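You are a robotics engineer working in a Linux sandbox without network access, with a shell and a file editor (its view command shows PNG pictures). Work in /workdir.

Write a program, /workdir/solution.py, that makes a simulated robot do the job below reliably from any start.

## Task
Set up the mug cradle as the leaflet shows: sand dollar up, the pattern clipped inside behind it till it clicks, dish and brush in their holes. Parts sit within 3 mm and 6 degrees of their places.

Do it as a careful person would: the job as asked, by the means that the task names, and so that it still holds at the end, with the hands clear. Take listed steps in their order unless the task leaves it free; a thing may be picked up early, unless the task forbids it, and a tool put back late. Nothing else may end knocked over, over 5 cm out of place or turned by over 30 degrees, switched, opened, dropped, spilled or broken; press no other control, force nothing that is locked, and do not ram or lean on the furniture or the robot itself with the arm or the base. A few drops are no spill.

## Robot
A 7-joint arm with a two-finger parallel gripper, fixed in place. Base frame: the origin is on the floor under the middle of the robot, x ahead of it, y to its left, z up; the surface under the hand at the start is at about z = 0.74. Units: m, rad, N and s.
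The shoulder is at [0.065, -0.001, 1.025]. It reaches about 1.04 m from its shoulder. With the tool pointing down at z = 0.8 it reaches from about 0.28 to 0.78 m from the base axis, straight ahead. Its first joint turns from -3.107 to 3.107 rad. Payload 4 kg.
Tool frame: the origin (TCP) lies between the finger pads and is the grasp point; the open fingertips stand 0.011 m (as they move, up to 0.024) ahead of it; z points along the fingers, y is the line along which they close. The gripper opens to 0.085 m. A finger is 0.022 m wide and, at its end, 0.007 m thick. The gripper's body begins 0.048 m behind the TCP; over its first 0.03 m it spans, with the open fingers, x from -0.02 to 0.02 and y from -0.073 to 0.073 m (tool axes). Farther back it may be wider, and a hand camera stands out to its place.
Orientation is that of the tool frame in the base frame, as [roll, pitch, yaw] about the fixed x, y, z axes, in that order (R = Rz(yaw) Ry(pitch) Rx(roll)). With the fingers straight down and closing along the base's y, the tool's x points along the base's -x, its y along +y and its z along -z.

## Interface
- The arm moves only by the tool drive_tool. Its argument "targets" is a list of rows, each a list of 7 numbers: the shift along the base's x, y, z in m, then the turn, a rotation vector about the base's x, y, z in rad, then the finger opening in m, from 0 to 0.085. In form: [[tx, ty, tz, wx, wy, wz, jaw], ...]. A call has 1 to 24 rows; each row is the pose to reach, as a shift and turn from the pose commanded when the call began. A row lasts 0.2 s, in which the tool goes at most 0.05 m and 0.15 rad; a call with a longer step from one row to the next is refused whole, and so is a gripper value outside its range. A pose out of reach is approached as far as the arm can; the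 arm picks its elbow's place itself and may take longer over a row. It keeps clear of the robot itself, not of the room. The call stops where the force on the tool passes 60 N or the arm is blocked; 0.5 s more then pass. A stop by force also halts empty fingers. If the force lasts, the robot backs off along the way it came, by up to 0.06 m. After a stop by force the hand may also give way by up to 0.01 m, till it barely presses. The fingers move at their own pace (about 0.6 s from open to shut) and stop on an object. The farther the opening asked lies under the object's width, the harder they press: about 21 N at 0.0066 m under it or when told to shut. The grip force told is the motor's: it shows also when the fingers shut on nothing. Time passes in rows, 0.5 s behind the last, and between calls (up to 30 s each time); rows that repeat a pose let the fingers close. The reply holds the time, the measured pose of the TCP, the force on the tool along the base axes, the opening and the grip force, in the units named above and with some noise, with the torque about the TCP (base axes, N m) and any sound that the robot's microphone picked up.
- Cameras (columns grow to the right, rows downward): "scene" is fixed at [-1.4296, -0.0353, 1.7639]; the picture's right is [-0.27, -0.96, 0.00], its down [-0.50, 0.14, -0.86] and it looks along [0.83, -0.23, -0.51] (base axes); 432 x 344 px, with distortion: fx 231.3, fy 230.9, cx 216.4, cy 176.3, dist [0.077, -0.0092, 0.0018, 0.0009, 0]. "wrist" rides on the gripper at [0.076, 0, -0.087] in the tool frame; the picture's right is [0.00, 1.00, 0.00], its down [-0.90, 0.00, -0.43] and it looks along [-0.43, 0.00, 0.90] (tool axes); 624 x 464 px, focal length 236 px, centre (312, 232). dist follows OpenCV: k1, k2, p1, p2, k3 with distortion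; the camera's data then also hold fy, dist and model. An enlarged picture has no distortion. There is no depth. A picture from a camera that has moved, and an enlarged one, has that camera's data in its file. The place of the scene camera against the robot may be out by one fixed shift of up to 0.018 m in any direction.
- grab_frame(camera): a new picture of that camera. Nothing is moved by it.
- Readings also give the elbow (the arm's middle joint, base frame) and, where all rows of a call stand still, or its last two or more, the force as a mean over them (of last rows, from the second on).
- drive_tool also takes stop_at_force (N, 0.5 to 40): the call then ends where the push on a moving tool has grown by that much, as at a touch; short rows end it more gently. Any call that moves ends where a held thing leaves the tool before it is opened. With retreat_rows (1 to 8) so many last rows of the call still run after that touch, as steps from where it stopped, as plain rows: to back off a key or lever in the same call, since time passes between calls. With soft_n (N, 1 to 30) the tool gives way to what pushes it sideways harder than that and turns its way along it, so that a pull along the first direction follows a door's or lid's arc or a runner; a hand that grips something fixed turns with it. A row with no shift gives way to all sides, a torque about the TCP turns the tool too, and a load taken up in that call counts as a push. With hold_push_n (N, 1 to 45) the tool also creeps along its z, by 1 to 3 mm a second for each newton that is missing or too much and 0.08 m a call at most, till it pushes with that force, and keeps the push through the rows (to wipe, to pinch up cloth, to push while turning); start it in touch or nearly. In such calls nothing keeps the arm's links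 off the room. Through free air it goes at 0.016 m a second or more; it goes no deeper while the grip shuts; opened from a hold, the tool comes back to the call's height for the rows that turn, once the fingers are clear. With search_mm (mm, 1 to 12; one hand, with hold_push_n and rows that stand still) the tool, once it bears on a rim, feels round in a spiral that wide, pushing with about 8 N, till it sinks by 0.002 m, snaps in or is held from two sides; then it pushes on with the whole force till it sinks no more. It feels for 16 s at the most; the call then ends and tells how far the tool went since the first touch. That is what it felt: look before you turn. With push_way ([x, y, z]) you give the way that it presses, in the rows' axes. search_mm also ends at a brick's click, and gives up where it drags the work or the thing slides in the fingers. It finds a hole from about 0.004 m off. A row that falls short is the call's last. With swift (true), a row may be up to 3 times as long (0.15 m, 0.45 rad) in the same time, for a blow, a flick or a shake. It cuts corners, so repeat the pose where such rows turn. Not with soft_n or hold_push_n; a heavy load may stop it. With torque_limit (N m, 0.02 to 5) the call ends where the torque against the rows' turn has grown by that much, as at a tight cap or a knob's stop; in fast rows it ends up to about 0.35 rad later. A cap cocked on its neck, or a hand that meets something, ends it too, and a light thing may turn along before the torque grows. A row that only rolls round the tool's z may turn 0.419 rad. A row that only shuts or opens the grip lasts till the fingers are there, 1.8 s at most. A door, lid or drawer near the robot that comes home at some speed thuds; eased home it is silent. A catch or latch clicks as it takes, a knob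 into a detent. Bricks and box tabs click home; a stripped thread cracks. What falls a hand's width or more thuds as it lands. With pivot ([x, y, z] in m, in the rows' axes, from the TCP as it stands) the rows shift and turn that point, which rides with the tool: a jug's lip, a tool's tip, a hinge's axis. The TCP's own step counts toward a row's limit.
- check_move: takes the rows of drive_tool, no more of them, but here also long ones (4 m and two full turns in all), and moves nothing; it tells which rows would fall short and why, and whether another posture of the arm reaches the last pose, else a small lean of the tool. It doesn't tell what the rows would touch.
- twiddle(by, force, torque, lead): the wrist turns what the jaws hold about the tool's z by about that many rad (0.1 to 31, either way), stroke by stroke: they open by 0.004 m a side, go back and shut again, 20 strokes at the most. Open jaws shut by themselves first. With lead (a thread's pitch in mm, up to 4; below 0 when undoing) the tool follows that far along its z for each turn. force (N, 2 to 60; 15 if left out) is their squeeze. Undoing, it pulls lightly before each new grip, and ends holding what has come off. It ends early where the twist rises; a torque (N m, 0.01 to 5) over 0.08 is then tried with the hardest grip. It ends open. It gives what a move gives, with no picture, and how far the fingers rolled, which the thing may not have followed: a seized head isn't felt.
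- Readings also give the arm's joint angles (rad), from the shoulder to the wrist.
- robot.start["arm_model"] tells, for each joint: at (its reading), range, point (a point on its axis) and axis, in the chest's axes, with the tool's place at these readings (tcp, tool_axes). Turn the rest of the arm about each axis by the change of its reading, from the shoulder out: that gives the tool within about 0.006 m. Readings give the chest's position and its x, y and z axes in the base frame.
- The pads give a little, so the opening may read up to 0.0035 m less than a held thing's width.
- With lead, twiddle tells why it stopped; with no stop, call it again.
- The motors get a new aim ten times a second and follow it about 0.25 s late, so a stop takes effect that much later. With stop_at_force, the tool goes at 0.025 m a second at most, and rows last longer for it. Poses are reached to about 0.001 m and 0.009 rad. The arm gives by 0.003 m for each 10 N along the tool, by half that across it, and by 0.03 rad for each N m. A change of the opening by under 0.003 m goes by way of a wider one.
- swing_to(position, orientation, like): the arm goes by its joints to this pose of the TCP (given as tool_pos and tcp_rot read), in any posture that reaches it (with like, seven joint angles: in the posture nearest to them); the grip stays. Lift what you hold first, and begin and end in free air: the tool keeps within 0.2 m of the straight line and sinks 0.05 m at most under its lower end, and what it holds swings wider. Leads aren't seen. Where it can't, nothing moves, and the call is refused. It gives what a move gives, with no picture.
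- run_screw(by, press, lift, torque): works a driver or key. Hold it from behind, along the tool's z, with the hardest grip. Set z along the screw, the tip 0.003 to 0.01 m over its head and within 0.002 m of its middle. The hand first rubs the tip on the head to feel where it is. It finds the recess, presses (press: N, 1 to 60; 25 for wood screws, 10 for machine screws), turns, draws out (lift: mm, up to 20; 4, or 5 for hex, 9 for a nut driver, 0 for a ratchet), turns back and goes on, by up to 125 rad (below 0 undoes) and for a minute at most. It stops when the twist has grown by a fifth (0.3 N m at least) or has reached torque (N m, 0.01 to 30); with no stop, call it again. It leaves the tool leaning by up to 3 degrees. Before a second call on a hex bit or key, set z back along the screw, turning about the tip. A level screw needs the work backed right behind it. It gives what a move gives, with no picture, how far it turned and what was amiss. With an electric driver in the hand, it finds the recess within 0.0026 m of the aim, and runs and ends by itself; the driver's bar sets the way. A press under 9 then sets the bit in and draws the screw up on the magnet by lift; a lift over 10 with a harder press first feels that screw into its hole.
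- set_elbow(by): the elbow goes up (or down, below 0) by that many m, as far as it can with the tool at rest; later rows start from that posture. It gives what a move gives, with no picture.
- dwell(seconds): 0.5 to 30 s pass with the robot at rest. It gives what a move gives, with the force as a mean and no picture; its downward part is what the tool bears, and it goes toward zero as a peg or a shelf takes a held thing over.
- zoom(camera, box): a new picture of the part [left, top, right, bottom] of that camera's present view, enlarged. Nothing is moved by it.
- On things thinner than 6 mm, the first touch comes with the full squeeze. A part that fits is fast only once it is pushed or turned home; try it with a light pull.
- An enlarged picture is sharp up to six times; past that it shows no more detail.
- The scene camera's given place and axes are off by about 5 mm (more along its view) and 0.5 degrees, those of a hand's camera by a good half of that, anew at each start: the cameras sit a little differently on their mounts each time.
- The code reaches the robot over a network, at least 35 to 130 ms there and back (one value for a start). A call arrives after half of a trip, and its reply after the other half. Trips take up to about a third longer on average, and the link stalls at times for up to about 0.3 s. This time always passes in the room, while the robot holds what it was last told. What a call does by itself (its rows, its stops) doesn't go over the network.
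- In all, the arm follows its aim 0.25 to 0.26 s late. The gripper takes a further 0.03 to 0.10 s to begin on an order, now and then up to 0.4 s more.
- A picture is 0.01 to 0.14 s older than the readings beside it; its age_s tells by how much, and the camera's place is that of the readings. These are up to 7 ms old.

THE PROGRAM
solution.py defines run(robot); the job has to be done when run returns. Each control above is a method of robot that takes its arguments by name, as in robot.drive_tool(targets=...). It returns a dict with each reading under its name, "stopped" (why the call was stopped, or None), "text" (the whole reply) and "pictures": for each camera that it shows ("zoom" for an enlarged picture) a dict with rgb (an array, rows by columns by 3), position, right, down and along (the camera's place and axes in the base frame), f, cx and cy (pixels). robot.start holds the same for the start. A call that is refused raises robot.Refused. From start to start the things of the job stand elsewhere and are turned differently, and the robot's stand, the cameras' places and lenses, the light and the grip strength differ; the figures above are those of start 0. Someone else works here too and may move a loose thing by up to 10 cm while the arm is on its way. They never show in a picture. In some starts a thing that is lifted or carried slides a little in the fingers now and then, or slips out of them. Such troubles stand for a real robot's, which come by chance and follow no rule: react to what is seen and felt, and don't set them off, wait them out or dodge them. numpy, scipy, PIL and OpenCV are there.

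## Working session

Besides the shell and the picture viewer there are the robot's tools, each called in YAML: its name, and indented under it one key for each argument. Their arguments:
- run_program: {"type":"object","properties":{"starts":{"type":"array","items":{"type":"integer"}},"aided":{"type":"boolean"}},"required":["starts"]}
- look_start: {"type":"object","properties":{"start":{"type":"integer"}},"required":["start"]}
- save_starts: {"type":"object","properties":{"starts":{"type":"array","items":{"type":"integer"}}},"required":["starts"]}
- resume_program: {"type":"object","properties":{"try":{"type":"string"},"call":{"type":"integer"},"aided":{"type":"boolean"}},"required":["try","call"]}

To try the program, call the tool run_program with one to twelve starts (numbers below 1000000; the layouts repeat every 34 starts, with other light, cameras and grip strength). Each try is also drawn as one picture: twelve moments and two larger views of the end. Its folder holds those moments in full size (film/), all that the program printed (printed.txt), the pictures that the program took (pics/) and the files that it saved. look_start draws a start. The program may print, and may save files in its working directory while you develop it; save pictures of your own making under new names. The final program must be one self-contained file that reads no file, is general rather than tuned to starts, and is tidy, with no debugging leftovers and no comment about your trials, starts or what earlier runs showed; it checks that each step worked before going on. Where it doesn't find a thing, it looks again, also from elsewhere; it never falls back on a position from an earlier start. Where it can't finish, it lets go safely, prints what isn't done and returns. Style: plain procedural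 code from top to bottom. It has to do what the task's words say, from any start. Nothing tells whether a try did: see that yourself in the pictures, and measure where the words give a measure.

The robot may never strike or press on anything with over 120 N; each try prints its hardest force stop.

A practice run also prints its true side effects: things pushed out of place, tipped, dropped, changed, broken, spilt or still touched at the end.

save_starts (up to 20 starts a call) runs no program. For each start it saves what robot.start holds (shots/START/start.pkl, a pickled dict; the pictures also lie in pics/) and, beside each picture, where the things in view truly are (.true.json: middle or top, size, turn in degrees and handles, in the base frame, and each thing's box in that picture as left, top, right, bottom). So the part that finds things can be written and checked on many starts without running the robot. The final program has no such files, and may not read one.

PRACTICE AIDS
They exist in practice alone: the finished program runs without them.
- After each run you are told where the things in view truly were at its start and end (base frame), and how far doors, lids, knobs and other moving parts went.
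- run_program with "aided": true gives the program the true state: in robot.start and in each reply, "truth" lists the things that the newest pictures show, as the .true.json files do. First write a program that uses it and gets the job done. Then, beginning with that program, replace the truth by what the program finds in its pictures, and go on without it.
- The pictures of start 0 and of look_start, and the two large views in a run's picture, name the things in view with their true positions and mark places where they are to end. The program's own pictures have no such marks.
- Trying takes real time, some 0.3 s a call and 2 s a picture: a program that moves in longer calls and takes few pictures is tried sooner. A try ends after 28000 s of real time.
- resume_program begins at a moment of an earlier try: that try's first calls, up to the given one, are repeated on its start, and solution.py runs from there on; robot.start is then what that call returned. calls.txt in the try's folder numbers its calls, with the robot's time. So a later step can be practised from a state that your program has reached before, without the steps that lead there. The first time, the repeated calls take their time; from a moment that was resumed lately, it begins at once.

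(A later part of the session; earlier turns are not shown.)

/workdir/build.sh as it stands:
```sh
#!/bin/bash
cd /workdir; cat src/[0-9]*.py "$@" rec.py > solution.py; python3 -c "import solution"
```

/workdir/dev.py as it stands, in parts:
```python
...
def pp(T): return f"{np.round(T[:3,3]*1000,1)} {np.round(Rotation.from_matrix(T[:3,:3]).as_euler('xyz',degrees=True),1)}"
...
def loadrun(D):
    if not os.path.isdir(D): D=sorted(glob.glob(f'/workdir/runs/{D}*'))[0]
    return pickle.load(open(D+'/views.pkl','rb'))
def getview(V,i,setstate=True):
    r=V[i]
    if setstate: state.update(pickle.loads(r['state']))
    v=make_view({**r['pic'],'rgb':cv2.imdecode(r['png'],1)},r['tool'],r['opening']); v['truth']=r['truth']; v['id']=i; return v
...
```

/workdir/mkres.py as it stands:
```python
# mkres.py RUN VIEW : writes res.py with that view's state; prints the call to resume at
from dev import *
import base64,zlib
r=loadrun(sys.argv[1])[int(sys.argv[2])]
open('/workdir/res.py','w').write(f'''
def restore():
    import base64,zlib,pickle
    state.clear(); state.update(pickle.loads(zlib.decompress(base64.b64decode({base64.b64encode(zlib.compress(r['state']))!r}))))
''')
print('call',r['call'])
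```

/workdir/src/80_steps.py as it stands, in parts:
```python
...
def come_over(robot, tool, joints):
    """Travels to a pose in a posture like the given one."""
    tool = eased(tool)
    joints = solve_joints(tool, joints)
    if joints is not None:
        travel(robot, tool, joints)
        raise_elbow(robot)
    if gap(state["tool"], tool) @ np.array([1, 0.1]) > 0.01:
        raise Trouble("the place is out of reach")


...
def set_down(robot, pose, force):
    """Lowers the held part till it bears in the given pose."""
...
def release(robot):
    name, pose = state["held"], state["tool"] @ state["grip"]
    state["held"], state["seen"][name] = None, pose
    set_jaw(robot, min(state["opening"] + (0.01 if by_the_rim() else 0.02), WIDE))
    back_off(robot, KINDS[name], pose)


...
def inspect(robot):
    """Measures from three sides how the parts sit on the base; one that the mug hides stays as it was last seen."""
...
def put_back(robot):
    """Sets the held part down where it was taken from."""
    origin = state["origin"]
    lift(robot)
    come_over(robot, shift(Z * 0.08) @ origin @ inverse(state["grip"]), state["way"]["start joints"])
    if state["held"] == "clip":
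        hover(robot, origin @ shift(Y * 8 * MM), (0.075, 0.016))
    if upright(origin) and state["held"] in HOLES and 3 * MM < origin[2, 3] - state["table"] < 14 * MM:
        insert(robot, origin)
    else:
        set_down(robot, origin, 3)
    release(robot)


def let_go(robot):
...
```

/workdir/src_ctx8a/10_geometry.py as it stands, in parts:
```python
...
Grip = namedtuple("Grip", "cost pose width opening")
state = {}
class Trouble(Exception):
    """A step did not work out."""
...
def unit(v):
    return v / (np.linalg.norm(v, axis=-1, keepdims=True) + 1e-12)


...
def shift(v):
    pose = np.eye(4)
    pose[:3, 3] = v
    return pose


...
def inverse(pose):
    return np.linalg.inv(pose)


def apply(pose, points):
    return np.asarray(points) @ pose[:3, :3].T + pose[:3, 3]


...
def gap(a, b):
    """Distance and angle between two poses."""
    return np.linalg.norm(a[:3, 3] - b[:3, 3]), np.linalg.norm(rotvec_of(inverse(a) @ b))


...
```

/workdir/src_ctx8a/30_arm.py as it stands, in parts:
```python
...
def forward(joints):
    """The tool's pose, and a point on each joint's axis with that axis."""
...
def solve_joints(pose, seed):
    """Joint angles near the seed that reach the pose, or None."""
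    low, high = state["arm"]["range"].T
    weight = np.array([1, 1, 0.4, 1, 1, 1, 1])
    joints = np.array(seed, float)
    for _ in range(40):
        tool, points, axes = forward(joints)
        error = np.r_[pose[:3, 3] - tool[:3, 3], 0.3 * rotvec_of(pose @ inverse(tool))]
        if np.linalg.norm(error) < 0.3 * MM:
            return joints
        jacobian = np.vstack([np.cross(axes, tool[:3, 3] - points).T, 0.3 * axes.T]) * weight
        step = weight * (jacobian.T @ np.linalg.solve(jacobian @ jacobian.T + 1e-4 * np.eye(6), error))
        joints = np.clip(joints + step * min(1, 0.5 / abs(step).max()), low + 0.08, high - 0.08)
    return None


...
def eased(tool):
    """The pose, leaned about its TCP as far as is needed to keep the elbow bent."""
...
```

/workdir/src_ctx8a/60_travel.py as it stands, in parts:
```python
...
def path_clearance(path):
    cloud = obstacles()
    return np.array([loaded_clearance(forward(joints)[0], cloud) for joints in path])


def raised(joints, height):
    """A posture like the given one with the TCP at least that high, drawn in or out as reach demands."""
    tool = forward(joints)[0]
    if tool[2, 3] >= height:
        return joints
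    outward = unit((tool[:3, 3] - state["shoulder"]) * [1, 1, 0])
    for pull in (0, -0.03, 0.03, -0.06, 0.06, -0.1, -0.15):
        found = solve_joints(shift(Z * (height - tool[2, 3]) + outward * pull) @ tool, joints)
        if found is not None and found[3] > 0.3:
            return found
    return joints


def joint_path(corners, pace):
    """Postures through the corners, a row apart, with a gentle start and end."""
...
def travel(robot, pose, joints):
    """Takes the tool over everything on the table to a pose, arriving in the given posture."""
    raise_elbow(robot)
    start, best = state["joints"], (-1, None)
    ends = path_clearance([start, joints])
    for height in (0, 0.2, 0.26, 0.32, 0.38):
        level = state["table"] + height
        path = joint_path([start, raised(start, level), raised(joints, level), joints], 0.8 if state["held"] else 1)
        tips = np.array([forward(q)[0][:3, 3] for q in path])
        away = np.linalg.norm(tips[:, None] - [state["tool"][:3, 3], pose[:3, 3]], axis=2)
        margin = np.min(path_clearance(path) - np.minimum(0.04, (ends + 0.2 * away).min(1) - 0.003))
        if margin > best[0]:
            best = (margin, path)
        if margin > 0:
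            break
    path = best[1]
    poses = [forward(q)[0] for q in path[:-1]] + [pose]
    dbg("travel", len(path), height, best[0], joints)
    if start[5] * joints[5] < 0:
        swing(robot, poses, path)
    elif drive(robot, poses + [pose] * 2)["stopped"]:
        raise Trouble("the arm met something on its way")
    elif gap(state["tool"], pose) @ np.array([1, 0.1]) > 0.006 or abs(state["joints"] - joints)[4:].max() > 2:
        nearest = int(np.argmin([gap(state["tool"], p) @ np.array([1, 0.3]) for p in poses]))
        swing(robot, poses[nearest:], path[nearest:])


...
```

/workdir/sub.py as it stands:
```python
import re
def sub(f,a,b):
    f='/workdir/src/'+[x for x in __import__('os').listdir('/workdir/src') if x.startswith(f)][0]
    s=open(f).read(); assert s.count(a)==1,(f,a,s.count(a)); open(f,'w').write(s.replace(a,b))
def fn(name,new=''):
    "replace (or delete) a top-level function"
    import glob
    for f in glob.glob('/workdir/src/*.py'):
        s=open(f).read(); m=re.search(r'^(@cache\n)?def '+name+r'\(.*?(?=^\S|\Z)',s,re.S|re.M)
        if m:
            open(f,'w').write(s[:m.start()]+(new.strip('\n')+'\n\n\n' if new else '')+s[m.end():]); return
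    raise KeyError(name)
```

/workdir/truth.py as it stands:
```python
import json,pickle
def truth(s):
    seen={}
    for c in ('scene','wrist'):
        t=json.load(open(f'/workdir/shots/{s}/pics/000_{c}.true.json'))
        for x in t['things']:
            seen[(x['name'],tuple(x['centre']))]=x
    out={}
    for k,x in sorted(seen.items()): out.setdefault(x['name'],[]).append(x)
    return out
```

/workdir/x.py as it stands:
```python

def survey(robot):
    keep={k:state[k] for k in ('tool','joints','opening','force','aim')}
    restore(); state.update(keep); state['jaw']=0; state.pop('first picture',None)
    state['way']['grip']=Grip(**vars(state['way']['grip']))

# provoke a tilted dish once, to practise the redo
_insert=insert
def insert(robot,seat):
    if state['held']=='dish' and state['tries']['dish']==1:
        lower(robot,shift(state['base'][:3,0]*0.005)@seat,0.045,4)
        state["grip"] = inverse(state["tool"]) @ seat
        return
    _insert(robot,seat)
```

```bash
cd /workdir && cat src/70_grips.py; python3 show.py 055 3 520 31 36 37 38 39 40
```

```text
# ---------------------------------------------------------------- choosing a grip

def pinch(kind, point, approach, closing):
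    """The tool's pose with the middle of its pads on a point of a part."""
    return frame(point - approach * (fingertip(WIDTHS[kind]) - 0.0185), approach, np.cross(closing, approach))


def rim_grip(angle, slant, flip):
    """Pinches the mug's wall at that angle from the handle, leaning along the rim."""
    outward = heading(angle)
    along, up = np.cross(outward, Z), Z * np.cos(TAPER) + outward * np.sin(TAPER)
    point = (outward * RIM_RADIUS + Z * MUG_HEIGHT + along * 6.5 * MM * np.sin(slant)
             - up * 11 * MM * (np.cos(slant) - abs(np.sin(slant))))
    return frame(point, -up * np.cos(slant) - along * np.sin(slant), flip * (up * np.sin(slant) - along * np.cos(slant)))


def corner_grips(cost, corner, down, ahead, slant, width, opening):
    """Both grips whose pads reach down to a point with one corner, the hand leaning by the slant towards ahead."""
    approach, across = down * np.cos(slant) + ahead * np.sin(slant), ahead * np.cos(slant) - down * np.sin(slant)
    point = corner + across * 0.011 - approach * fingertip(width)
    return [Grip(cost + 0.8 * (flip < 0), frame(point, approach, flip * across), width, opening) for flip in (1, -1)]


def spare_grips(kind):
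    """Grips for a part that has fallen over: a saddle across a horn, a rod with the pads' corners or by its ends."""
    found, width = [], WIDTHS[kind]
    for slant in np.arange(0, 61, 15) * DEG:
        cost = 3 + 4 * (slant - 0.7) ** 2
        for side in (-1, 1) if kind == "saddle" else ():
            corner = np.array([-3.7, (61.5 - 7 * slant) * side, 33.25]) * MM
            found += corner_grips(cost, corner, -X, -side * Y, slant, 0.0665, WIDE)
            for tilt, point in ((slant + 30 * DEG, (0, 0.052 * side, 0.058)), (slant + 105 * DEG, (0, 0.045 * side, 0.015))):
                pose = pinch(kind, np.array(point), -Z * np.cos(tilt) - side * Y * np.sin(tilt), X)
                found.append(Grip(3 + slant, pose, width, OPENINGS[kind]))
        for rank, height in enumerate((0.068, 0.055, 0.041, 0.028, 0.016)) if kind in RODS else ():
            for tight, play in enumerate((0.018, 0.008)):
                corner = Y * (width / 2 - 2.3 * MM) + Z * height
                found += corner_grips(cost + 0.4 * rank + tight, corner, Y, -Z, slant, width, width + play)
        for lag in (11, 6) if kind == "peg" and slant < 1 else ():
            found += corner_grips(6, np.array([15 * slant - lag, 5.7, 41.3]) * MM, Y, X, slant, 0.0826, WIDE)
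    return found


@cache
def grips(kind):
    """The ways to hold a part, with the tool's pose in the part's frame, the best first."""
    found, jaws = spare_grips(kind), (WIDTHS[kind], OPENINGS[kind])
    if kind == "mug":
        for angle, way, cost in ((170, 1, 0), (185, 1, 0.1), (155, 1, 0.1), (200, 1, 0.4), (30, -1, 0.6)):
            for slant in range(20, 71, 5):
                found += [Grip(cost + ((slant - 40) / 20) ** 2 + 0.5 * (flip < 0), rim_grip(angle * DEG, way * slant * DEG, flip), *jaws)
                          for flip in (1, -1)]
    elif kind == "clipped mug":
        found += [grip._replace(pose=CLIP_SEAT @ grip.pose) for grip in grips("clip")]
    elif kind == "clip":
        face = box((0,), np.linspace(-6, 6, 13), np.linspace(2, 16, 15)) * MM
        for corner in (-9, -6, -3, 0, 3):
            for slant in (0, 10, 20, 30, 40, 50, 55, 60, 64, 68, 72, 76):
                for grip in corner_grips(((slant - 40) / 30) ** 2, np.array([0, corner, 2.5]) * MM, -Z, Y, slant * DEG, *jaws):
                    x, _, z = apply(inverse(grip.pose), face).T
                    missed = np.mean((abs(x) > 0.011) | (z > fingertip(grip.width)))
                    card_hidden = grip.pose[1, 0] > 0 and slant > 35
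                    found.append(grip._replace(cost=grip.cost + 2 * missed + card_hidden * (6 if slant < 58 else 3)))
    else:
        for tilt in np.arange(-45, 46, 15) * DEG:
            approach = -Z * np.cos(tilt) + Y * np.sin(tilt)
            low = 0.0185 * np.cos(tilt) + 0.011 * abs(np.sin(tilt))
            points = {"saddle": [(0, -0.03, 0.04), (0, 0.03, 0.04)], "peg": [(0, 0, 0.0645)],
                      "brush": [(0, 0, 0.099)], "dish": [(0, 0, 0.0125 + low) - approach * Y * 0.0145]}[kind]
            cost = 1.5 * tilt ** 2 + (0.6 if kind == "peg" else -0.2) * tilt
            found += [Grip(cost + 0.9 * rank, pinch(kind, np.array(point), approach, X), *jaws) for rank, point in enumerate(points)]
    return sorted(found, key=lambda grip: grip.cost)


def pushes():
    """The ways to set the shut fingertips on the upper edge of the clip's block, like grips."""
    found, jaws = [], (WIDTHS["clip"], OPENINGS["clip"])
    for slant in np.arange(40, 77, 4) * DEG:
        approach, across = Y * np.sin(slant) - Z * np.cos(slant), Y * np.cos(slant) + Z * np.sin(slant)
        point = np.array([0, -7, 17.6]) * MM - approach * fingertip(0)
        found += [Grip(((slant - 56 * DEG) / 0.35) ** 2 + 0.5 * (flip < 0), frame(point, approach, flip * across), *jaws)
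                  for flip in (1, -1)]
    return sorted(found, key=lambda push: push.cost)


def likenesses(kind, pose):
    """The poses in which a part is the same as in the given one."""
    ends = [pose] + [pose @ REVERSED["peg"]] * bool(kind == "peg" and pose[2, 2] < 0.5)
    return [end @ turn(Z * 2 * np.pi * k / SYMMETRY[kind]) for end in ends for k in range(SYMMETRY[kind])]


def way_out(kind, pose, tool):
    """Poses that take the open hand off a part: first out of its grip, then up over the part."""
    if kind in (*MUGS, "clip"):
        first, rise = pose[:3, 2] * 0.03, 0.04
    else:
        first, rise = Z * 0.03, max(0.04, apply(pose, np.vstack(SHAPES[kind]))[:, 2].max() - tool[2, 3] + 0.022)
    return [eased(shift(first) @ tool), eased(shift(first + Z * rise) @ tool)]


def way_in(kind, seat, tool):
    """Poses at which the hand stops for a look on its way to a seat with a part, the last one first."""
    stops = (seat[:3, 2] * 0.017, seat[:3, 2] * 0.08) if kind == "clip" else (Z * 0.017, Z * 0.07)
    return [eased(shift(stop) @ tool) for stop in stops]


def surroundings(name):
    return np.vstack([obstacles([name, *state["lost"]]), state["boards"]])


def passages(tools, opening, cloud, room=np.inf):
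    """The ways for the arm to take the hand through the poses: the cost, and the posture at the last one."""
    room, found = min([room] + [clearance(tool, opening, cloud, True) for tool in tools]), []
    misses = sum(gap(tools[0], missed) @ np.array([1, 0.05]) < 0.035 for missed in state["misses"])
    for joints in postures(tools[0]) if room > 4 * MM else []:
        cost = 0.005 / room + (0.0055 / room) ** 4 + strain(joints) + (0.3 / joints[3]) ** 6 + 4 * misses
        for tool in tools[1:]:
            joints = joints if joints is None else solve_joints(tool, joints)
        if joints is not None:
            found.append((cost, joints))
    return found


def reach_options(kind, pose, grip, cloud, placing=False):
    """The ways for the hand to have a grip on a part and to come and go: cost, the part's pose, the posture over it."""
    options = []
    for twin in likenesses(kind, pose):
        tool = twin @ grip.pose
        room = clearance(tool, grip.width, cloud, True) if tool[2, 2] < 0.15 else 0
        if room > 4 * MM:
            tools = [tool] + way_out(kind, twin, tool) + way_in(kind, twin, tool) * placing
            options += [(cost, twin, joints) for cost, joints in passages(tools, grip.opening, cloud, room)]
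    return options


def plan(name, pose, seat, choices):
    """The easiest of the grips that takes a part from a pose to a seat, with the postures over both."""
    kind, cloud, best = KINDS[name], surroundings(name), {"cost": np.inf}
    for grip in choices:
        if grip.cost + 0.5 > best["cost"]:
            break
        picks = reach_options(kind, pose, grip, cloud)
        places = picks and reach_options(kind, seat, grip, cloud, True)
        for pick_cost, start, start_joints in picks:
            for place_cost, end, end_joints in places:
                total = grip.cost + pick_cost + place_cost + effort(start_joints, state["joints"]) + effort(end_joints, start_joints)
                if total < best["cost"]:
                    best = {"cost": total, "grip": grip, "start": start, "start joints": start_joints,
                            "end": inverse(state["base"]) @ end, "end joints": end_joints, "stopover": False}
    return best


def plan_stopover(name, seat, place):
    """The easiest way to set a part down at a place so that a new grip takes it from there to its seat."""
    kind, cloud, best = KINDS[name], obstacles([name]), {"cost": np.inf}
    for degrees in range(0, 180 if kind == "peg" else 360, 30):
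        rest = shift(place) @ turn(Z * degrees * DEG) @ STOPOVERS.get(kind, np.eye(4))
        if depth_outside(body(kind), apply(inverse(rest), cloud)).min() > 8 * MM:
            onward = plan(name, rest, seat, grips(kind))["cost"]
            way = plan(name, state["seen"][name], rest, grips(kind)) if onward < best["cost"] else best
            if way["cost"] + onward < best["cost"]:
                best = {**way, "cost": way["cost"] + onward, "stopover": True}
    return best


def awkwardness(kind, pose, cloud, limit):
    """The cost of the easiest grip on a part in a pose, up to a limit."""
    for grip in grips(kind):
        if grip.cost + 0.5 < limit:
            limit = min([limit] + [grip.cost + option[0] for option in reach_options(kind, pose, grip, cloud)])
    return limit


def plan_slide(name):
    """How a fingertip can slide a fallen part to where it is easier to grip: tool pose, shift and posture, or None."""
    kind, pose, cloud = KINDS[name], state["seen"][name], surroundings(name)
    spots = apply(pose, [(0, y, 0.022) for y in (-0.038, 0.038)] if kind == "saddle" else [Z * 0.025, Z * 0.06])
    outward = heading(bearing(pose[:3, 3] - state["shoulder"]))
    touches = [frame(spot + Z * WIDTHS[kind] / 2, outward * lean - Z, outward) @ turn(Z * roll) @ shift(-Z * fingertip(0))
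               for spot in spots for lean in (0, 0.5) for roll in (0, -1.5, 1.5)]
    limit, best = awkwardness(kind, pose, cloud, 40) - 2, None
    for step in [length * heading(degrees * DEG) for length in (0.035, 0.065) for degrees in range(0, 360, 30)]:
        sunk = min(depth_outside(body(kind), apply(inverse(shift(step * k / 3) @ pose), cloud)).min() for k in (1, 2, 3))
        if limit < 5 or sunk < -2.5 * MM:
            continue
        cost = awkwardness(kind, shift(step) @ pose, cloud, limit) + 20 * np.linalg.norm(step)
        for touch in touches if cost < limit else []:
            for reach, joints in passages([shift(way) @ touch for way in (0, step, step + Z * 0.05, Z * 0.07)], 0, cloud):
                if cost + reach < limit:
                    limit, best = cost + reach, (touch, step, joints)
    return best


def plan_nudge(name):
    """The easiest way for the shut fingers to come against a leaning peg: the posture and the poses, the last one first."""
    lean, cloud, ways = unit(state["seen"][name][:3, 2] * [1, 1, 0]), obstacles([name]), []
    for slant in [0 * X] + [heading(degrees * DEG) * size for size in (0.2, 0.5, 1, 1.7) for degrees in range(0, 360, 15)]:
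        tip = apply(seat_of(name), Z * 0.072) + lean * (0.0185 + 0.01 * max(slant @ lean, 0))
        for flip in (1, -1):
            end = frame(tip, slant - Z, flip * lean) @ shift(-Z * fingertip(0))
            tools = [shift(way) @ end for way in (0, lean * 0.018, lean * 0.018 + Z * 0.07)]
            ways += [(cost + slant @ slant + 3 * effort(joints, state["joints"]), joints, tools)
                     for cost, joints in passages(tools, 0, cloud)]
    if not ways:
        raise Trouble(f"the {name} is out of the fingertips' reach")
    return min(ways, key=lambda way: way[0])[1:]


def choose_way(name, seat):
    """A way to bring a part to its seat, or else to a stopover; a clip that has popped off is no handle for the mug."""
    way = plan(name, state["seen"][name], seat, grips("mug" if name in MUGS and state["popped"] else KINDS[name]))
    for place in [*state["cleared"], *apply(state["base"], FREE_PLACES)]:
        if way["cost"] > 25 and name != "clip":
            way = min(way, plan_stopover(name, seat, place), key=lambda found: found["cost"])
    if way["cost"] == np.inf:
        raise Trouble(f"the {name} cannot be gripped as it lies")
    return way
```

View /workdir/pics/a.png

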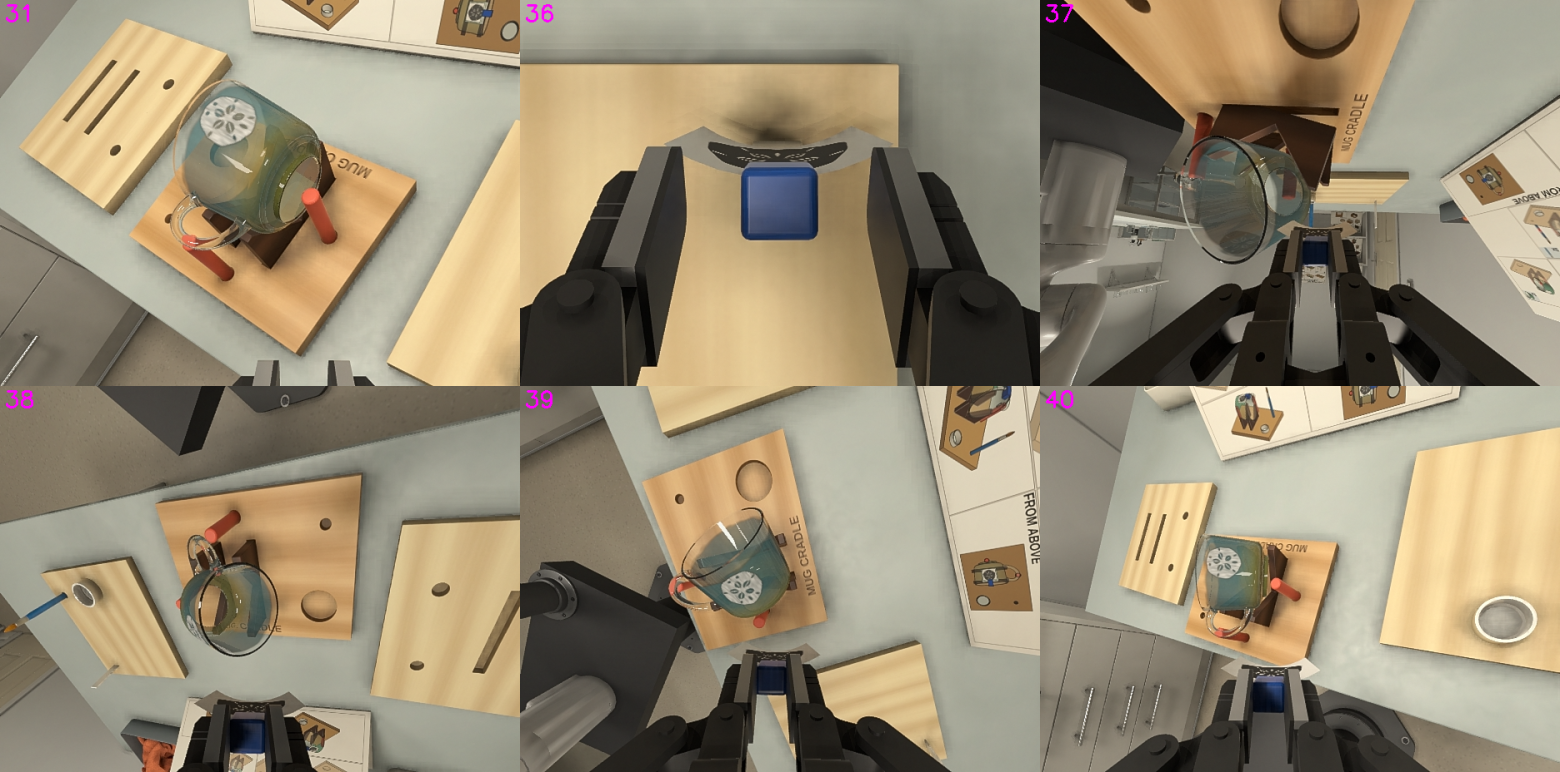

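```bash
cd /workdir && grep -H "travel [0-9]* [0-9.]* -" runs/04[3-9]*/dbg.txt runs/05*/dbg.txt | awk '{print $1,$2,$4,$5,$6}' | sort -k5 -g | head -40; grep -h "travel " runs/04[3-9]*/dbg.txt runs/05*/dbg.txt | wc -l
cat > t.py <<'EOF'
from dev import *
V=loadrun('055')
v=getview(V,37)
state['way']['grip']=Grip(**vars(state['way']['grip']))
joints=np.array([1.61,1.12,0,0.81,0.57,1.96,0.73])
tool=shift([0.6553, 0.2372, 0.9342]); tool[:3,:3]=V[36]['tool'][:3,:3]
start=solve_joints(tool,[0.3,0.6,0.1,1.4,-0.4,0.8,0.8])
print(path_clearance([start,joints]), pp(forward(joints)[0]))
for height in (0,0.2,0.26,0.32,0.38):
    level=state['table']+height
    a,b=raised(start,level),raised(joints,level)
    print(height,a,pp(forward(a)[0]),b,pp(forward(b)[0]))
    path=joint_path([start,a,b,joints],0.8)
    print(np.round(path_clearance(path)*1e3).astype(int))
EOF
python3 t.py
```

```text
runs/055_start183/dbg.txt:[c139 v36] 22 0.38 -0.04
runs/054_start190/dbg.txt:[c196 v60] 30 0.38 -0.00986
runs/046_start88/dbg.txt:[c153 v46] 33 0.38 -0.009841
runs/046_start54/dbg.txt:[c172 v48] 33 0.38 -0.009483
runs/045_start126/dbg.txt:[c281 v85] 22 0.38 -0.008992
runs/047_start122/dbg.txt:[c172 v51] 22 0.38 -0.007237
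runs/044_start114/dbg.txt:[c238 v72] 25 0.38 -0.006145
runs/054_start182/dbg.txt:[c255 v78] 25 0.38 -0.005367
runs/045_start122/dbg.txt:[c191 v59] 22 0.38 -0.005172
runs/049_start148/dbg.txt:[c233 v70] 25 0.38 -0.005157
runs/044_start115/dbg.txt:[c151 v43] 32 0.38 -0.004531
runs/049_start149/dbg.txt:[c194 v53] 31 0.38 -0.004508
runs/054_start183/dbg.txt:[c304 v87] 31 0.38 -0.004472
runs/053_start169/dbg.txt:[c238 v73] 24 0.38 -0.00366
runs/054_start177/dbg.txt:[c225 v63] 7 0.38 -0.003519
runs/044_start118/dbg.txt:[c281 v72] 21 0.38 -0.003335
runs/049_start143/dbg.txt:[c259 v74] 9 0.38 -0.00323
runs/046_start122/dbg.txt:[c311 v91] 30 0.38 -0.003058
runs/047_start135/dbg.txt:[c248 v75] 24 0.38 -0.002961
runs/046_start122/dbg.txt:[c252 v72] 30 0.38 -0.002958
runs/046_start122/dbg.txt:[c285 v83] 21 0.38 -0.002796
runs/053_start165/dbg.txt:[c321 v79] 16 0.38 -0.002142
runs/046_start47/dbg.txt:[c145 v43] 36 0.38 -0.002121
runs/053_start170/dbg.txt:[c191 v59] 40 0.38 -0.001952
runs/049_start139/dbg.txt:[c260 v74] 14 0.38 -0.001812
runs/051_start153/dbg.txt:[c308 v89] 15 0.38 -0.001658
runs/047_start136/dbg.txt:[c144 v43] 39 0.38 -0.001598
runs/053_start173/dbg.txt:[c271 v69] 14 0.38 -0.001409
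runs/046_start122/dbg.txt:[c194 v53] 25 0.38 -0.001303
runs/053_start166/dbg.txt:[c321 v91] 16 0.38 -0.001256
runs/054_start179/dbg.txt:[c250 v71] 14 0.38 -0.001211
runs/049_start151/dbg.txt:[c225 v63] 17 0.38 -0.001052
runs/046_start122/dbg.txt:[c227 v64] 16 0.38 -0.0009783
runs/049_start138/dbg.txt:[c249 v71] 16 0.38 -0.0009723
runs/047_start140/dbg.txt:[c194 v56] 25 0.38 -0.0009386
runs/054_start184/dbg.txt:[c246 v71] 17 0.38 -0.0009078
runs/047_start140/dbg.txt:[c150 v43] 38 0.38 -0.0008775
runs/045_start122/dbg.txt:[c130 v38] 17 0.38 -0.0008628
runs/043_start106/dbg.txt:[c236 v66] 20 0.38 -0.0008034
runs/043_start106/dbg.txt:[c136 v39] 38 0.38 -0.0007691
5581
[0.01 0.02] [194.6 484.  913.1] [-176.2   53.3  135.5]
0 [ 0.33  0.64  0.1   1.42 -0.4   0.76  0.81] [655.3 237.2 934.2] [179.8 -24.   47.3] [1.61 1.12 0.   0.81 0.57 1.96 0.73] [194.6 484.  913.1] [-176.2   53.3  135.5]
[ 2  0 25 56 48 40 34 30 26 24 24 25  8  0  0  0  0  0  0  0 11 19]
0.2 [ 0.33  0.63  0.1   1.41 -0.39  0.78  0.8 ] [655.3 237.2 940. ] [179.8 -24.   47.3] [ 1.62  1.01 -0.    0.97  0.55  1.93  0.69] [186.5 455.  940. ] [-176.2   53.3  135.4]
[ 9  3 23 56 56 49 43 39 37 36 29  8  0  0  0  0  0  0  0  0 10 16 19]
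0.26 [ 0.34  0.58  0.11  1.3  -0.35  0.93  0.73] [ 655.3  237.2 1000. ] [179.8 -24.   47.3] [ 1.66  0.78 -0.01  1.25  0.52  1.9   0.63] [ 167.8  387.6 1000. ] [-176.2   53.3  135.5]
[ 16  39  70  59  58  75 100 106 100  84  57  33  14   2   0   2   6  13  22  37  50  66  82  60  32  13  17  19]
0.32 [ 0.34  0.54  0.12  1.16 -0.32  1.1   0.67] [ 655.3  237.2 1060. ] [179.8 -24.   47.3] [1.61 1.12 0.   0.81 0.57 1.96 0.73] [194.6 484.  913.1] [-176.2   53.3  135.5]
[ 16  39  74 108 125 110 100 100 111 127 123 114  93  71  50  31  13   0   0   0   0   0   0  11  19]
0.38 [ 0.34  0.54  0.12  0.99 -0.3   1.28  0.62] [ 655.3  237.2 1120. ] [179.8 -24.   47.3] [1.61 1.12 0.   0.81 0.57 1.96 0.73] [194.6 484.  913.1] [-176.2   53.3  135.5]
[ 16  39  73 107 141 174 181 163 149 142 142 150 157 130 105  81  59  39  23   8   0   0   0   0   0  12  19]
```

```bash
cd /workdir && sed -n 1,20p src/30_arm.py && cat > e.py <<'EOF'
from sub import *
fn('raised','''
def raised(joints, height):
    """A posture like the given one with the TCP at least that high: drawn in or out a little, else lifted at the shoulder."""
    tool = forward(joints)[0]
    outward = unit((tool[:3, 3] - state["shoulder"]) * [1, 1, 0])
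    for pull in (0, -0.03, 0.03, -0.06, 0.06) if tool[2, 3] < height else ():
        found = solve_joints(shift(Z * (height - tool[2, 3]) + outward * pull) @ tool, joints)
        if found is not None and found[3] > 0.3:
            return found
    while forward(joints)[0][2, 3] < height and joints[1] > 0:
        joints = joints - 0.02 * np.eye(7)[1]
    return joints
''')
sub('60','''    path = best[1]
''','''    margin, path = best
    if margin < -0.017:
        raise Trouble("the arm has no clear way")
''')
sub('80','''    joints = solve_joints(tool, joints)
    if joints is not None:
        travel(''','''    joints = solve_joints(tool, joints, 0.02)
    if joints is not None:
        travel(''')
sub('80','''        set_down(robot, origin, 3)
    release(robot)
''','''        set_down(robot, origin, 3)
    release(robot)
    inspect(robot)
''')
EOF
python3 e.py
```

```text
# ---------------------------------------------------------------- the arm

def forward(joints):
    """The tool's pose, and a point on each joint's axis with that axis."""
    model = state["arm"]
    chain, points, axes = state["chest"], [], []
    for point, axis, angle in zip(model["point"], model["axis"], joints - model["at"]):
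        points.append(apply(chain, point))
        axes.append(chain[:3, :3] @ axis)
        link = turn(axis * angle)
        link[:3, 3] = point - link[:3, :3] @ point
        chain = chain @ link
    return chain @ model["tool"], np.array(points), np.array(axes)


def solve_joints(pose, seed):
    """Joint angles near the seed that reach the pose, or None."""
    low, high = state["arm"]["range"].T
    weight = np.array([1, 1, 0.4, 1, 1, 1, 1])
    joints = np.array(seed, float)
```

```bash
cd /workdir && cat > e.py <<'EOF'
from sub import *
sub('30','''def solve_joints(pose, seed):
    """Joint angles near the seed that reach the pose, or None."""''','''def solve_joints(pose, seed, spare=0.08):
    """Joint angles near the seed that reach the pose with that much to spare at the joints' ends, or None."""''')
sub('30','low + 0.08, high - 0.08','low + spare, high - spare')
sub('60','''    if margin < -0.017:
''','''    if margin < -0.017 and not state["lost"]:
''')
EOF
python3 e.py; cat > t.py <<'EOF'
from dev import *
import multiprocessing as mp
new=raised
def old(joints, height):
    tool = forward(joints)[0]
    if tool[2, 3] >= height: return joints
    outward = unit((tool[:3, 3] - state["shoulder"]) * [1, 1, 0])
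    for pull in (0, -0.03, 0.03, -0.06, 0.06, -0.1, -0.15):
        found = solve_joints(shift(Z * (height - tool[2, 3]) + outward * pull) @ tool, joints)
        if found is not None and found[3] > 0.3: return found
    return joints
def tr(start,joints,raised):
    best=(-1,0,0); ends = path_clearance([start, joints])
    for height in (0, 0.2, 0.26, 0.32, 0.38):
        level = state["table"] + height
        path = joint_path([start, raised(start, level), raised(joints, level), joints], 0.8 if state["held"] else 1)
        tips = np.array([forward(q)[0][:3, 3] for q in path])
        away = np.linalg.norm(tips[:, None] - [forward(start)[0][:3, 3], forward(joints)[0][:3, 3]], axis=2)
        margin = np.min(path_clearance(path) - np.minimum(0.04, (ends + 0.2 * away).min(1) - 0.003))
        if margin > best[0]: best = (round(margin,4), height,len(path))
        if margin > 0: break
    return best
def job(R):
    V=loadrun(R); out=[]
    for a,b in zip(V,V[1:]):
        sa=pickle.loads(a['state']); state.update(pickle.loads(b['state']))
        if gap(a['tool'],b['tool'])[0]<0.15 or 'middle' not in state: continue
        s=sa['joints']
        if a['tool'][2,3]<0.95:
            s=solve_joints(eased(shift(Z*0.07)@a['tool']),s)
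            if s is None: continue
        o,n=tr(s,state['joints'],old),tr(s,state['joints'],new)
        if o!=n and min(o[0],n[0])<-0.002: out.append((R[5:],b['who'][-1],o,n))
    return out
if __name__=='__main__':
    Rs=[r for r in sorted(glob.glob('runs/05[3-5]*')+glob.glob('runs/046*')) if os.path.isdir(r)]
    with mp.Pool(6) as p:
        for o in p.map(job,Rs):
            for x in o: print(*x)
EOF
time python3 t.py | sed 's/np.float64//g'
```

```text
046_start122 look_at_part ((-0.0029), 0.38, 30) ((0.003), 0.32, 27)
046_start122 look_at_part ((-0.0031), 0.38, 20) ((0.003), 0.32, 18)
046_start122 look_at_part ((-0.0026), 0.38, 30) ((0.003), 0.32, 27)
046_start122 look_at_part ((-0.0026), 0.38, 15) ((0.003), 0.32, 18)
046_start122 look_at_part ((-0.0028), 0.38, 30) ((0.003), 0.32, 27)
046_start47 carry ((-0.0026), 0.32, 31) ((0.003), 0.38, 31)
054_start183 carry ((-0.0048), 0.32, 31) ((0.003), 0.32, 27)
055_start183 carry ((-0.0045), 0.32, 31) ((0.003), 0.32, 27)
real	0m43.185s
user	1m23.224s
sys	0m0.963s
```

```bash
cd /workdir && cat > t2.py <<'EOF'
from t import *
V=loadrun('055')
v=getview(V,37)
joints=np.array([1.61,1.12,0,0.81,0.57,1.96,0.73])
tool=shift([0.6553, 0.2372, 0.9342]); tool[:3,:3]=V[36]['tool'][:3,:3]
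start=solve_joints(tool,[0.3,0.6,0.1,1.4,-0.4,0.8,0.8])
print(tr(start,joints,old),tr(start,joints,new),tr(start,state['joints'],old),tr(start,state['joints'],new))
EOF
python3 t2.py; python3 mkres.py 055 31; sed -i "s/state\['jaw'\]=0; //" x.py; ./build.sh res.py x.py; sed -n '1,3p;243,246p' runs/055*/calls.txt | cut -c1-100
```

```text
(np.float64(-0.04), 0, 22) (np.float64(0.003), 0.32, 27) (np.float64(-0.0046), 0.32, 32) (np.float64(0.003), 0.32, 27)
call 125
1 0.1 s grab_frame
2 5.2 s drive_tool
3 5.3 s grab_frame
243 491.6 s drive_tool
244 491.7 s zoom
245 496.1 s drive_tool
246 496.2 s zoom
```

resume_program:
  try: "055_start183"
  call: 244
  aided: true

```text
start 183: the program ran to its end; ended at 854 s after 202 calls; force stops 0; side effects: none; picture: runs/056_start183/film.png
truly, at the start (base frame, m): cradle base middle [0.26, 0.391, 0.75], turned 132.0 degrees; notched saddle middle [0.03, 0.711, 0.779], turned -49.0 degrees; red peg middle [0.073, 0.57, 0.787], turned -49.0 degrees; notched saddle middle [0.07, 0.666, 0.779], turned -49.0 degrees; red peg middle [0.164, 0.648, 0.787], turned -49.0 degrees; frosted glass mug middle [0.503, 0.253, 0.805], turned -23.0 degrees; paint dish middle [0.469, 0.144, 0.77], turned -43.0 degrees; chubby blue brush middle [0.539, 0.086, 0.821], turned -43.0 degrees; pattern clip middle [0.658, 0.238, 0.816], turned -43.0 degrees; cradle parts board middle [0.076, 0.658, 0.749], turned -49.0 degrees; leaflet middle [0.515, 0.633, 0.873], turned -41.0 degrees; mug board middle [0.53, 0.21, 0.789], turned -43.0 degrees
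truly, at the end (base frame, m): cradle base middle [0.26, 0.391, 0.75], turned 132.0 degrees; notched saddle middle [0.269, 0.399, 0.783], turned 132.0 degrees; red peg middle [0.213, 0.326, 0.791], turned -97.0 degrees; notched saddle middle [0.303, 0.36, 0.783], turned -48.0 degrees; red peg middle [0.329, 0.33, 0.791], turned -60.0 degrees; frosted glass mug middle [0.278, 0.359, 0.837], turned 42.0 degrees; paint dish middle [0.238, 0.491, 0.762], turned -5.0 degrees; chubby blue brush middle [0.149, 0.424, 0.825], turned 89.0 degrees; pattern clip middle [0.28, 0.386, 0.889], turned 42.0 degrees; mug board middle [0.53, 0.21, 0.789], turned -42.0 degrees
Trouble: the clip does not hang straight on the rim.
The cradle is set up.
```

```bash
cd /workdir && python3 sm.py 056 | cut -c1-230; sed -n 4,14p runs/056*/dbg.txt | cut -c1-170; grep -v travel runs/056*/dbg.txt | sed -n '/PLAN dish/,$p' | grep -v "inspect [rfhc]" | cut -c1-130
```

```text
056_start183 c p <c42 v14 clip does not hang straigh> c p cm s d d2 b2 Fmax 5@104
      st0 pt0 st0 pt0 mug(-35.8,8.0)t83 dt0 bt0 clip(-17.1,-11.5)t83
[c7 v2] detect clip [656.6 236.6 838.1] [ -6.3  -0.3 -42.2] 0.8158
[c7 v2] PLAN clip False 2.94 [ 0.  -8.5 28.8] [-180.  -30.   90.] [ 0.28  0.64  0.02  1.41 -0.32  0.77  0.76] [1.61 1.09 0.   0.84 0.57 1.94 0.69]
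[c7 v2] travel 8 0 0.02446 [ 0.28  0.64  0.02  1.41 -0.32  0.77  0.76]
[c9 v3] look at clip [-0.4 -0.1 -0. ] [-0.   0.  -0.3] 0.9582
[c12 v4] look at clip [-0.1  0.1  0. ] [-0.   0.  -0.1] 0.9676
[c14 v4] gripped 0.0157 [ 0.22 -0.06  0.13]
[c15 v4] travel 27 0.32 0.003 [ 1.62  1.09 -0.    0.84  0.57  1.94  0.68]
[c18 v5] track base False [-0.6 -0.3  0. ] [ 0. -0.  0.] 0.9794
[c19 v6] in hand [-0.2  0.6 -0. ] [-0.6  0.2 -0.1] 0.9286
[c20 v7] look at mug [-0.   0.1 -5.1] [-0.1  0.   0. ] 0.8644
[c22 v8] look at mug [-0.1 -0.  -0.2] [ 0.1 -0.  -0. ] 0.7857
[c124 v40] PLAN dish False 0.6177 [ 0.   0.  33.2] [180.   0.  90.] [ 0.33  0.52 -0.    1.82  0.    0.8   1.59] [ 1.22  0.69 -0.  
[c126 v41] look at dish [-0.3  0.4 -0. ] [0. 0. 0.] 0.9917
[c129 v42] look at dish [ 0.2 -0.1 -0. ] [ 0.  0. -0.] 0.9333
[c131 v42] gripped 0.0498 [-0.05  0.08  0.14]
[c135 v43] track base False [-0.1 -0.   0. ] [ 0.  -0.  -0.1] 1
[c146 v46] track base True [-0.3 -0.4 -0. ] [-0. -0. -0.] 0.776
[c146 v46] inspect dish [6.  0.5 4.8] [ -0.2 -10.9   0. ] 0.8605
[c146 v46] PLAN dish False 0.6832 [ 0.   4.3 35.4] [180.  15.  90.] [ 1.25  0.73 -0.    1.41  0.04  1.07  0.86] [ 1.36  0.77 -0.  
[c149 v47] look at dish [-0.1 -0.7  0.1] [ 0.  0. -0.] 0.6583
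[c152 v48] look at dish [ 0.1 -0.7  0.1] [ 0.  0. -0.] 0.5333
[c154 v48] gripped 0.0491 [0.17 0.21 0.06]
[c157 v49] track base False [ 0.5  0.1 -0. ] [-0.  0.  0.] 0.9821
[c160 v49]    tap [-0.07  4.48 10.65] [ 0.  -0.6  1.2]
[c163 v49]    tap [2.07 0.57 0.2 ] [-0.1  0.2  0.5]
[c171 v52] track base True [-0.1  0.3 -0. ] [-0.  0. -0.] 0.8794
[c171 v52] inspect dish [ 0.3 -0.3 -0.2] [0.4 0.7 0. ] 1
[c177 v55] detect brush [539.1  86.4 746. ] [-0. -0.  0.] 0.6645
[c177 v55] PLAN brush False 0.4912 [  0.    0.  104.5] [180.   0.  90.] [ 0.18  0.5  -0.    1.51  0.    1.12  0.35] [ 1.36  0.42 -
[c179 v56] look at brush [-0.4 -0.3 -0. ] [-0.  0. -0.] 0.6536
[c183 v56] gripped 0.0116 [0.06 0.   0.01]
[c187 v57] track base True [-0.   0.2  0. ] [-0. -0. -0.] 1
[c190 v57]    tap [-0.01  5.62 10.15] [ 0.6 -0.3  0.6]
[c193 v57]    tap [-0.36 -0.87 -0.1 ] [0.8 0.1 0.8]
[c201 v60] track base True [ 0.1  0.1 -0. ] [-0. -0.  0.] 0.9848
[c201 v60] inspect dish [ 0.4 -0.6 -0.2] [0.5 0.3 0. ] 1
[c201 v60] inspect brush [-0.1  0.3  0.5] [-0. -0.  0.] 0.7626
```

```bash
cd /workdir && cat > t2.py <<'EOF'
from dev import *
V=loadrun(sys.argv[1]); B=None
for i in range(int(sys.argv[2]),int(sys.argv[3])):
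    T=V[i]['truth'] or []
    if B is None: B=pickle.loads(V[i]['state'])['base']
    print(i,V[i]['who'][-2:],[ (x['name'].split()[-1],np.round(apply(inverse(B),x['centre'])*1e3,1).tolist(),x['tilt']) for x in T if x['name'] in('notched saddle','frosted glass mug','pattern clip')])
EOF
python3 t2.py 056 0 16;  sed -n 14,42p runs/056*/dbg.txt | cut -c1-150
```

```text
0 ['study', 'look_round'] [('saddle', [-0.7, -11.9, 23.1], 0), ('saddle', [-53.1, -12.1, 23.1], 0), ('mug', [-41.6, 8.4, 78.1], 83), ('clip', [-380.3, -196.1, 56.1], 6)]
1 ['study', 'look_round'] [('saddle', [-0.7, -11.9, 23.1], 0), ('saddle', [-53.1, -12.1, 23.1], 0), ('mug', [-41.6, 8.4, 78.1], 83), ('clip', [-380.3, -196.1, 56.1], 6)]
2 ['study', 'look_round'] [('saddle', [-0.7, -11.9, 23.1], 0), ('saddle', [-53.1, -12.1, 23.1], 0), ('mug', [-41.6, 8.4, 78.1], 83), ('clip', [-380.3, -196.1, 56.1], 6)]
3 ['take', 'look_at_part'] [('saddle', [-0.7, -11.9, 23.1], 0), ('saddle', [-53.1, -12.1, 23.1], 0), ('mug', [-41.6, 8.4, 78.1], 83), ('clip', [-380.3, -196.1, 56.1], 6)]
4 ['close_in', 'look_at_part'] [('saddle', [-0.7, -11.9, 23.1], 0), ('saddle', [-53.1, -12.1, 23.1], 0), ('mug', [-41.6, 8.4, 78.1], 83), ('clip', [-380.3, -196.1, 56.1], 6)]
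5 ['deliver', 'carry'] [('saddle', [-0.7, -11.9, 23.1], 0), ('saddle', [-53.1, -12.1, 23.1], 0), ('mug', [-41.6, 8.4, 78.1], 83), ('clip', [62.9, -9.7, 139.1], 83)]
6 ['hang_clip', 'look_in_hand'] [('saddle', [-0.7, -11.9, 23.1], 0), ('saddle', [-53.1, -12.1, 23.1], 0), ('mug', [-41.6, 8.4, 78.1], 83), ('clip', [62.9, -9.7, 139.1], 83)]
7 ['look_at_mug', 'look_at_part'] [('saddle', [-0.7, -11.9, 23.1], 0), ('saddle', [-53.1, -12.1, 23.1], 0), ('mug', [-41.6, 8.4, 78.1], 83), ('clip', [62.9, -9.7, 139.1], 83)]
8 ['look_at_mug', 'look_at_part'] [('saddle', [-0.7, -11.9, 23.1], 0), ('saddle', [-53.1, -12.1, 23.1], 0), ('mug', [-41.6, 8.4, 78.1], 83), ('clip', [58.7, -9.9, 135.1], 79)]
9 ['hang_clip', 'look_in_hand'] [('saddle', [-0.7, -11.9, 23.1], 0), ('saddle', [-53.1, -12.1, 23.1], 0), ('mug', [-41.6, 8.4, 78.1], 83), ('clip', [-6.5, -9.5, 132.1], 79)]
10 ['look_at_mug', 'look_at_part'] [('saddle', [-0.7, -11.9, 23.1], 0), ('saddle', [-53.1, -12.1, 23.1], 0), ('mug', [-43.0, 8.3, 78.1], 83), ('clip', [-22.7, -11.1, 126.1], 78)]
11 ['click_clip', 'look_at_part'] [('saddle', [-0.7, -11.9, 23.1], 0), ('saddle', [-53.1, -12.1, 23.1], 0), ('mug', [-43.0, 8.3, 78.1], 83), ('clip', [-22.7, -11.1, 126.1], 78)]
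12 ['find', 'look_round'] [('saddle', [-0.7, -11.9, 23.1], 0), ('saddle', [-53.1, -12.1, 23.1], 0), ('mug', [-43.0, 8.3, 78.1], 83), ('clip', [-22.7, -11.1, 126.1], 78)]
13 ['find', 'look_round'] [('saddle', [-0.7, -11.9, 23.1], 0), ('saddle', [-53.1, -12.1, 23.1], 0), ('mug', [-43.0, 8.3, 78.1], 83), ('clip', [-22.7, -11.1, 126.1], 78)]
14 ['find', 'look_round'] [('saddle', [-0.7, -11.9, 23.1], 0), ('saddle', [-53.1, -12.1, 23.1], 0), ('mug', [-43.0, 8.3, 78.1], 83), ('clip', [-22.7, -11.1, 126.1], 78)]
15 ['study', 'look_round'] [('saddle', [-0.7, -11.9, 23.1], 0), ('saddle', [-53.1, -12.1, 23.1], 0), ('mug', [-43.0, 8.3, 78.1], 83), ('clip', [-22.7, -11.1, 126.1], 78)]
[c22 v8] look at mug [-0.1 -0.  -0.2] [ 0.1 -0.  -0. ] 0.7857
[c24 v9] in hand [ 0.1 -0.  -0.1] [-0. -0. -0.] 0.8968
[c26 v9]    push -0.5 1.5 1.141 0.4731 [-3.5   1.21  0.86]
[c27 v9]    push 1.365 2.635 2.195 1.486 [-3.12  1.84 -0.93]
[c28 v9]    push 2.906 4.094 6.111 2.74 [-2.49  2.06 -1.95]
[c29 v9]    push 4.917 5.083 8.504 4.421 [-2.32  1.78 -3.78]
[c32 v9] PLAN push 0.7868 [  0.  -27.5  29.4] [-180.  -60.   90.] [ 1.4   0.62 -0.    1.31  0.31  1.47  0.83]
[c32 v9] travel 6 0 0.007773 [ 1.4   0.62 -0.    1.31  0.31  1.47  0.83]
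[c34 v10] look at mug [ 0.   0.5 -1.6] [0.  0.  1.2] 0.9854
[c35 v11] look at clip [-2.6  0.4  2.8] [-0.1 -2.9  0.4] 0.3646
[c36 v11] travel 12 0 0.02886 [1.71 0.39 0.   1.43 0.43 1.52 1.86]
[c38 v12] travel 15 0 0.05493 [ 0.85  0.35  0.    1.54 -0.18  1.28  1.22]
[c40 v13] travel 10 0 0.0669 [-0.12  0.22  0.    2.11 -0.78  1.27  1.92]
[c42 v14] detect clip [268.  396.7 896.1] [-78.1  -7.1  40.2] 0.8121
[c42 v14] TROUBLE the clip does not hang straight on the rim
[c42 v14] travel 8 0 0.0691 [ 0.63  0.19  0.    1.86 -0.47  1.06  1.54]
[c44 v15] travel 12 0 0.06283 [1.32 0.56 0.   1.1  0.21 1.74 0.17]
[c46 v16] travel 13 0 0.1028 [1.65 0.63 0.   1.01 0.5  1.85 1.3 ]
[c48 v17] detect clip [268.1 397.  896.1] [-79.2  -7.9  39.9] 0.7759
[c48 v17] PLAN clip False 3.109 [ 0.  -5.5 28.8] [-180.  -30.   90.] [ 1.57  0.87 -0.    1.18  0.6   1.74  0.53] [ 1.6   1.09 -0.    0.86  0.57  1.93 
[c48 v17] travel 8 0 0.007689 [ 1.57  0.87 -0.    1.18  0.6   1.74  0.53]
[c50 v18] look at clip [-0.5  0.1  1.1] [-0.1  0.4 -0.1] 0.7837
[c53 v19] look at clip [0.8 1.2 5.5] [ 0.1 -0.7  0.1] 0.4727
[c55 v19] gripped 0.0158 [-0.24 -0.29  0.22]
[c57 v20] in hand [ 0.   0.5 -3.9] [ 0.2 -0.1  0. ] 0.8028
[c58 v21] look at mug [-0.  -0.2  1. ] [ 0.2  0.  -0. ] 0.9206
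[c60 v22] look at mug [-0.2 -0.1 -0.4] [ 0.1 -0.   0. ] 0.8889
[c62 v23] in hand [ 0.1 -0.1  0. ] [ 0. -0. -0.] 0.8028
[c64 v23]    push -0.5 1.5 4.32 2.588 [-0.88  0.62  1.13]
```

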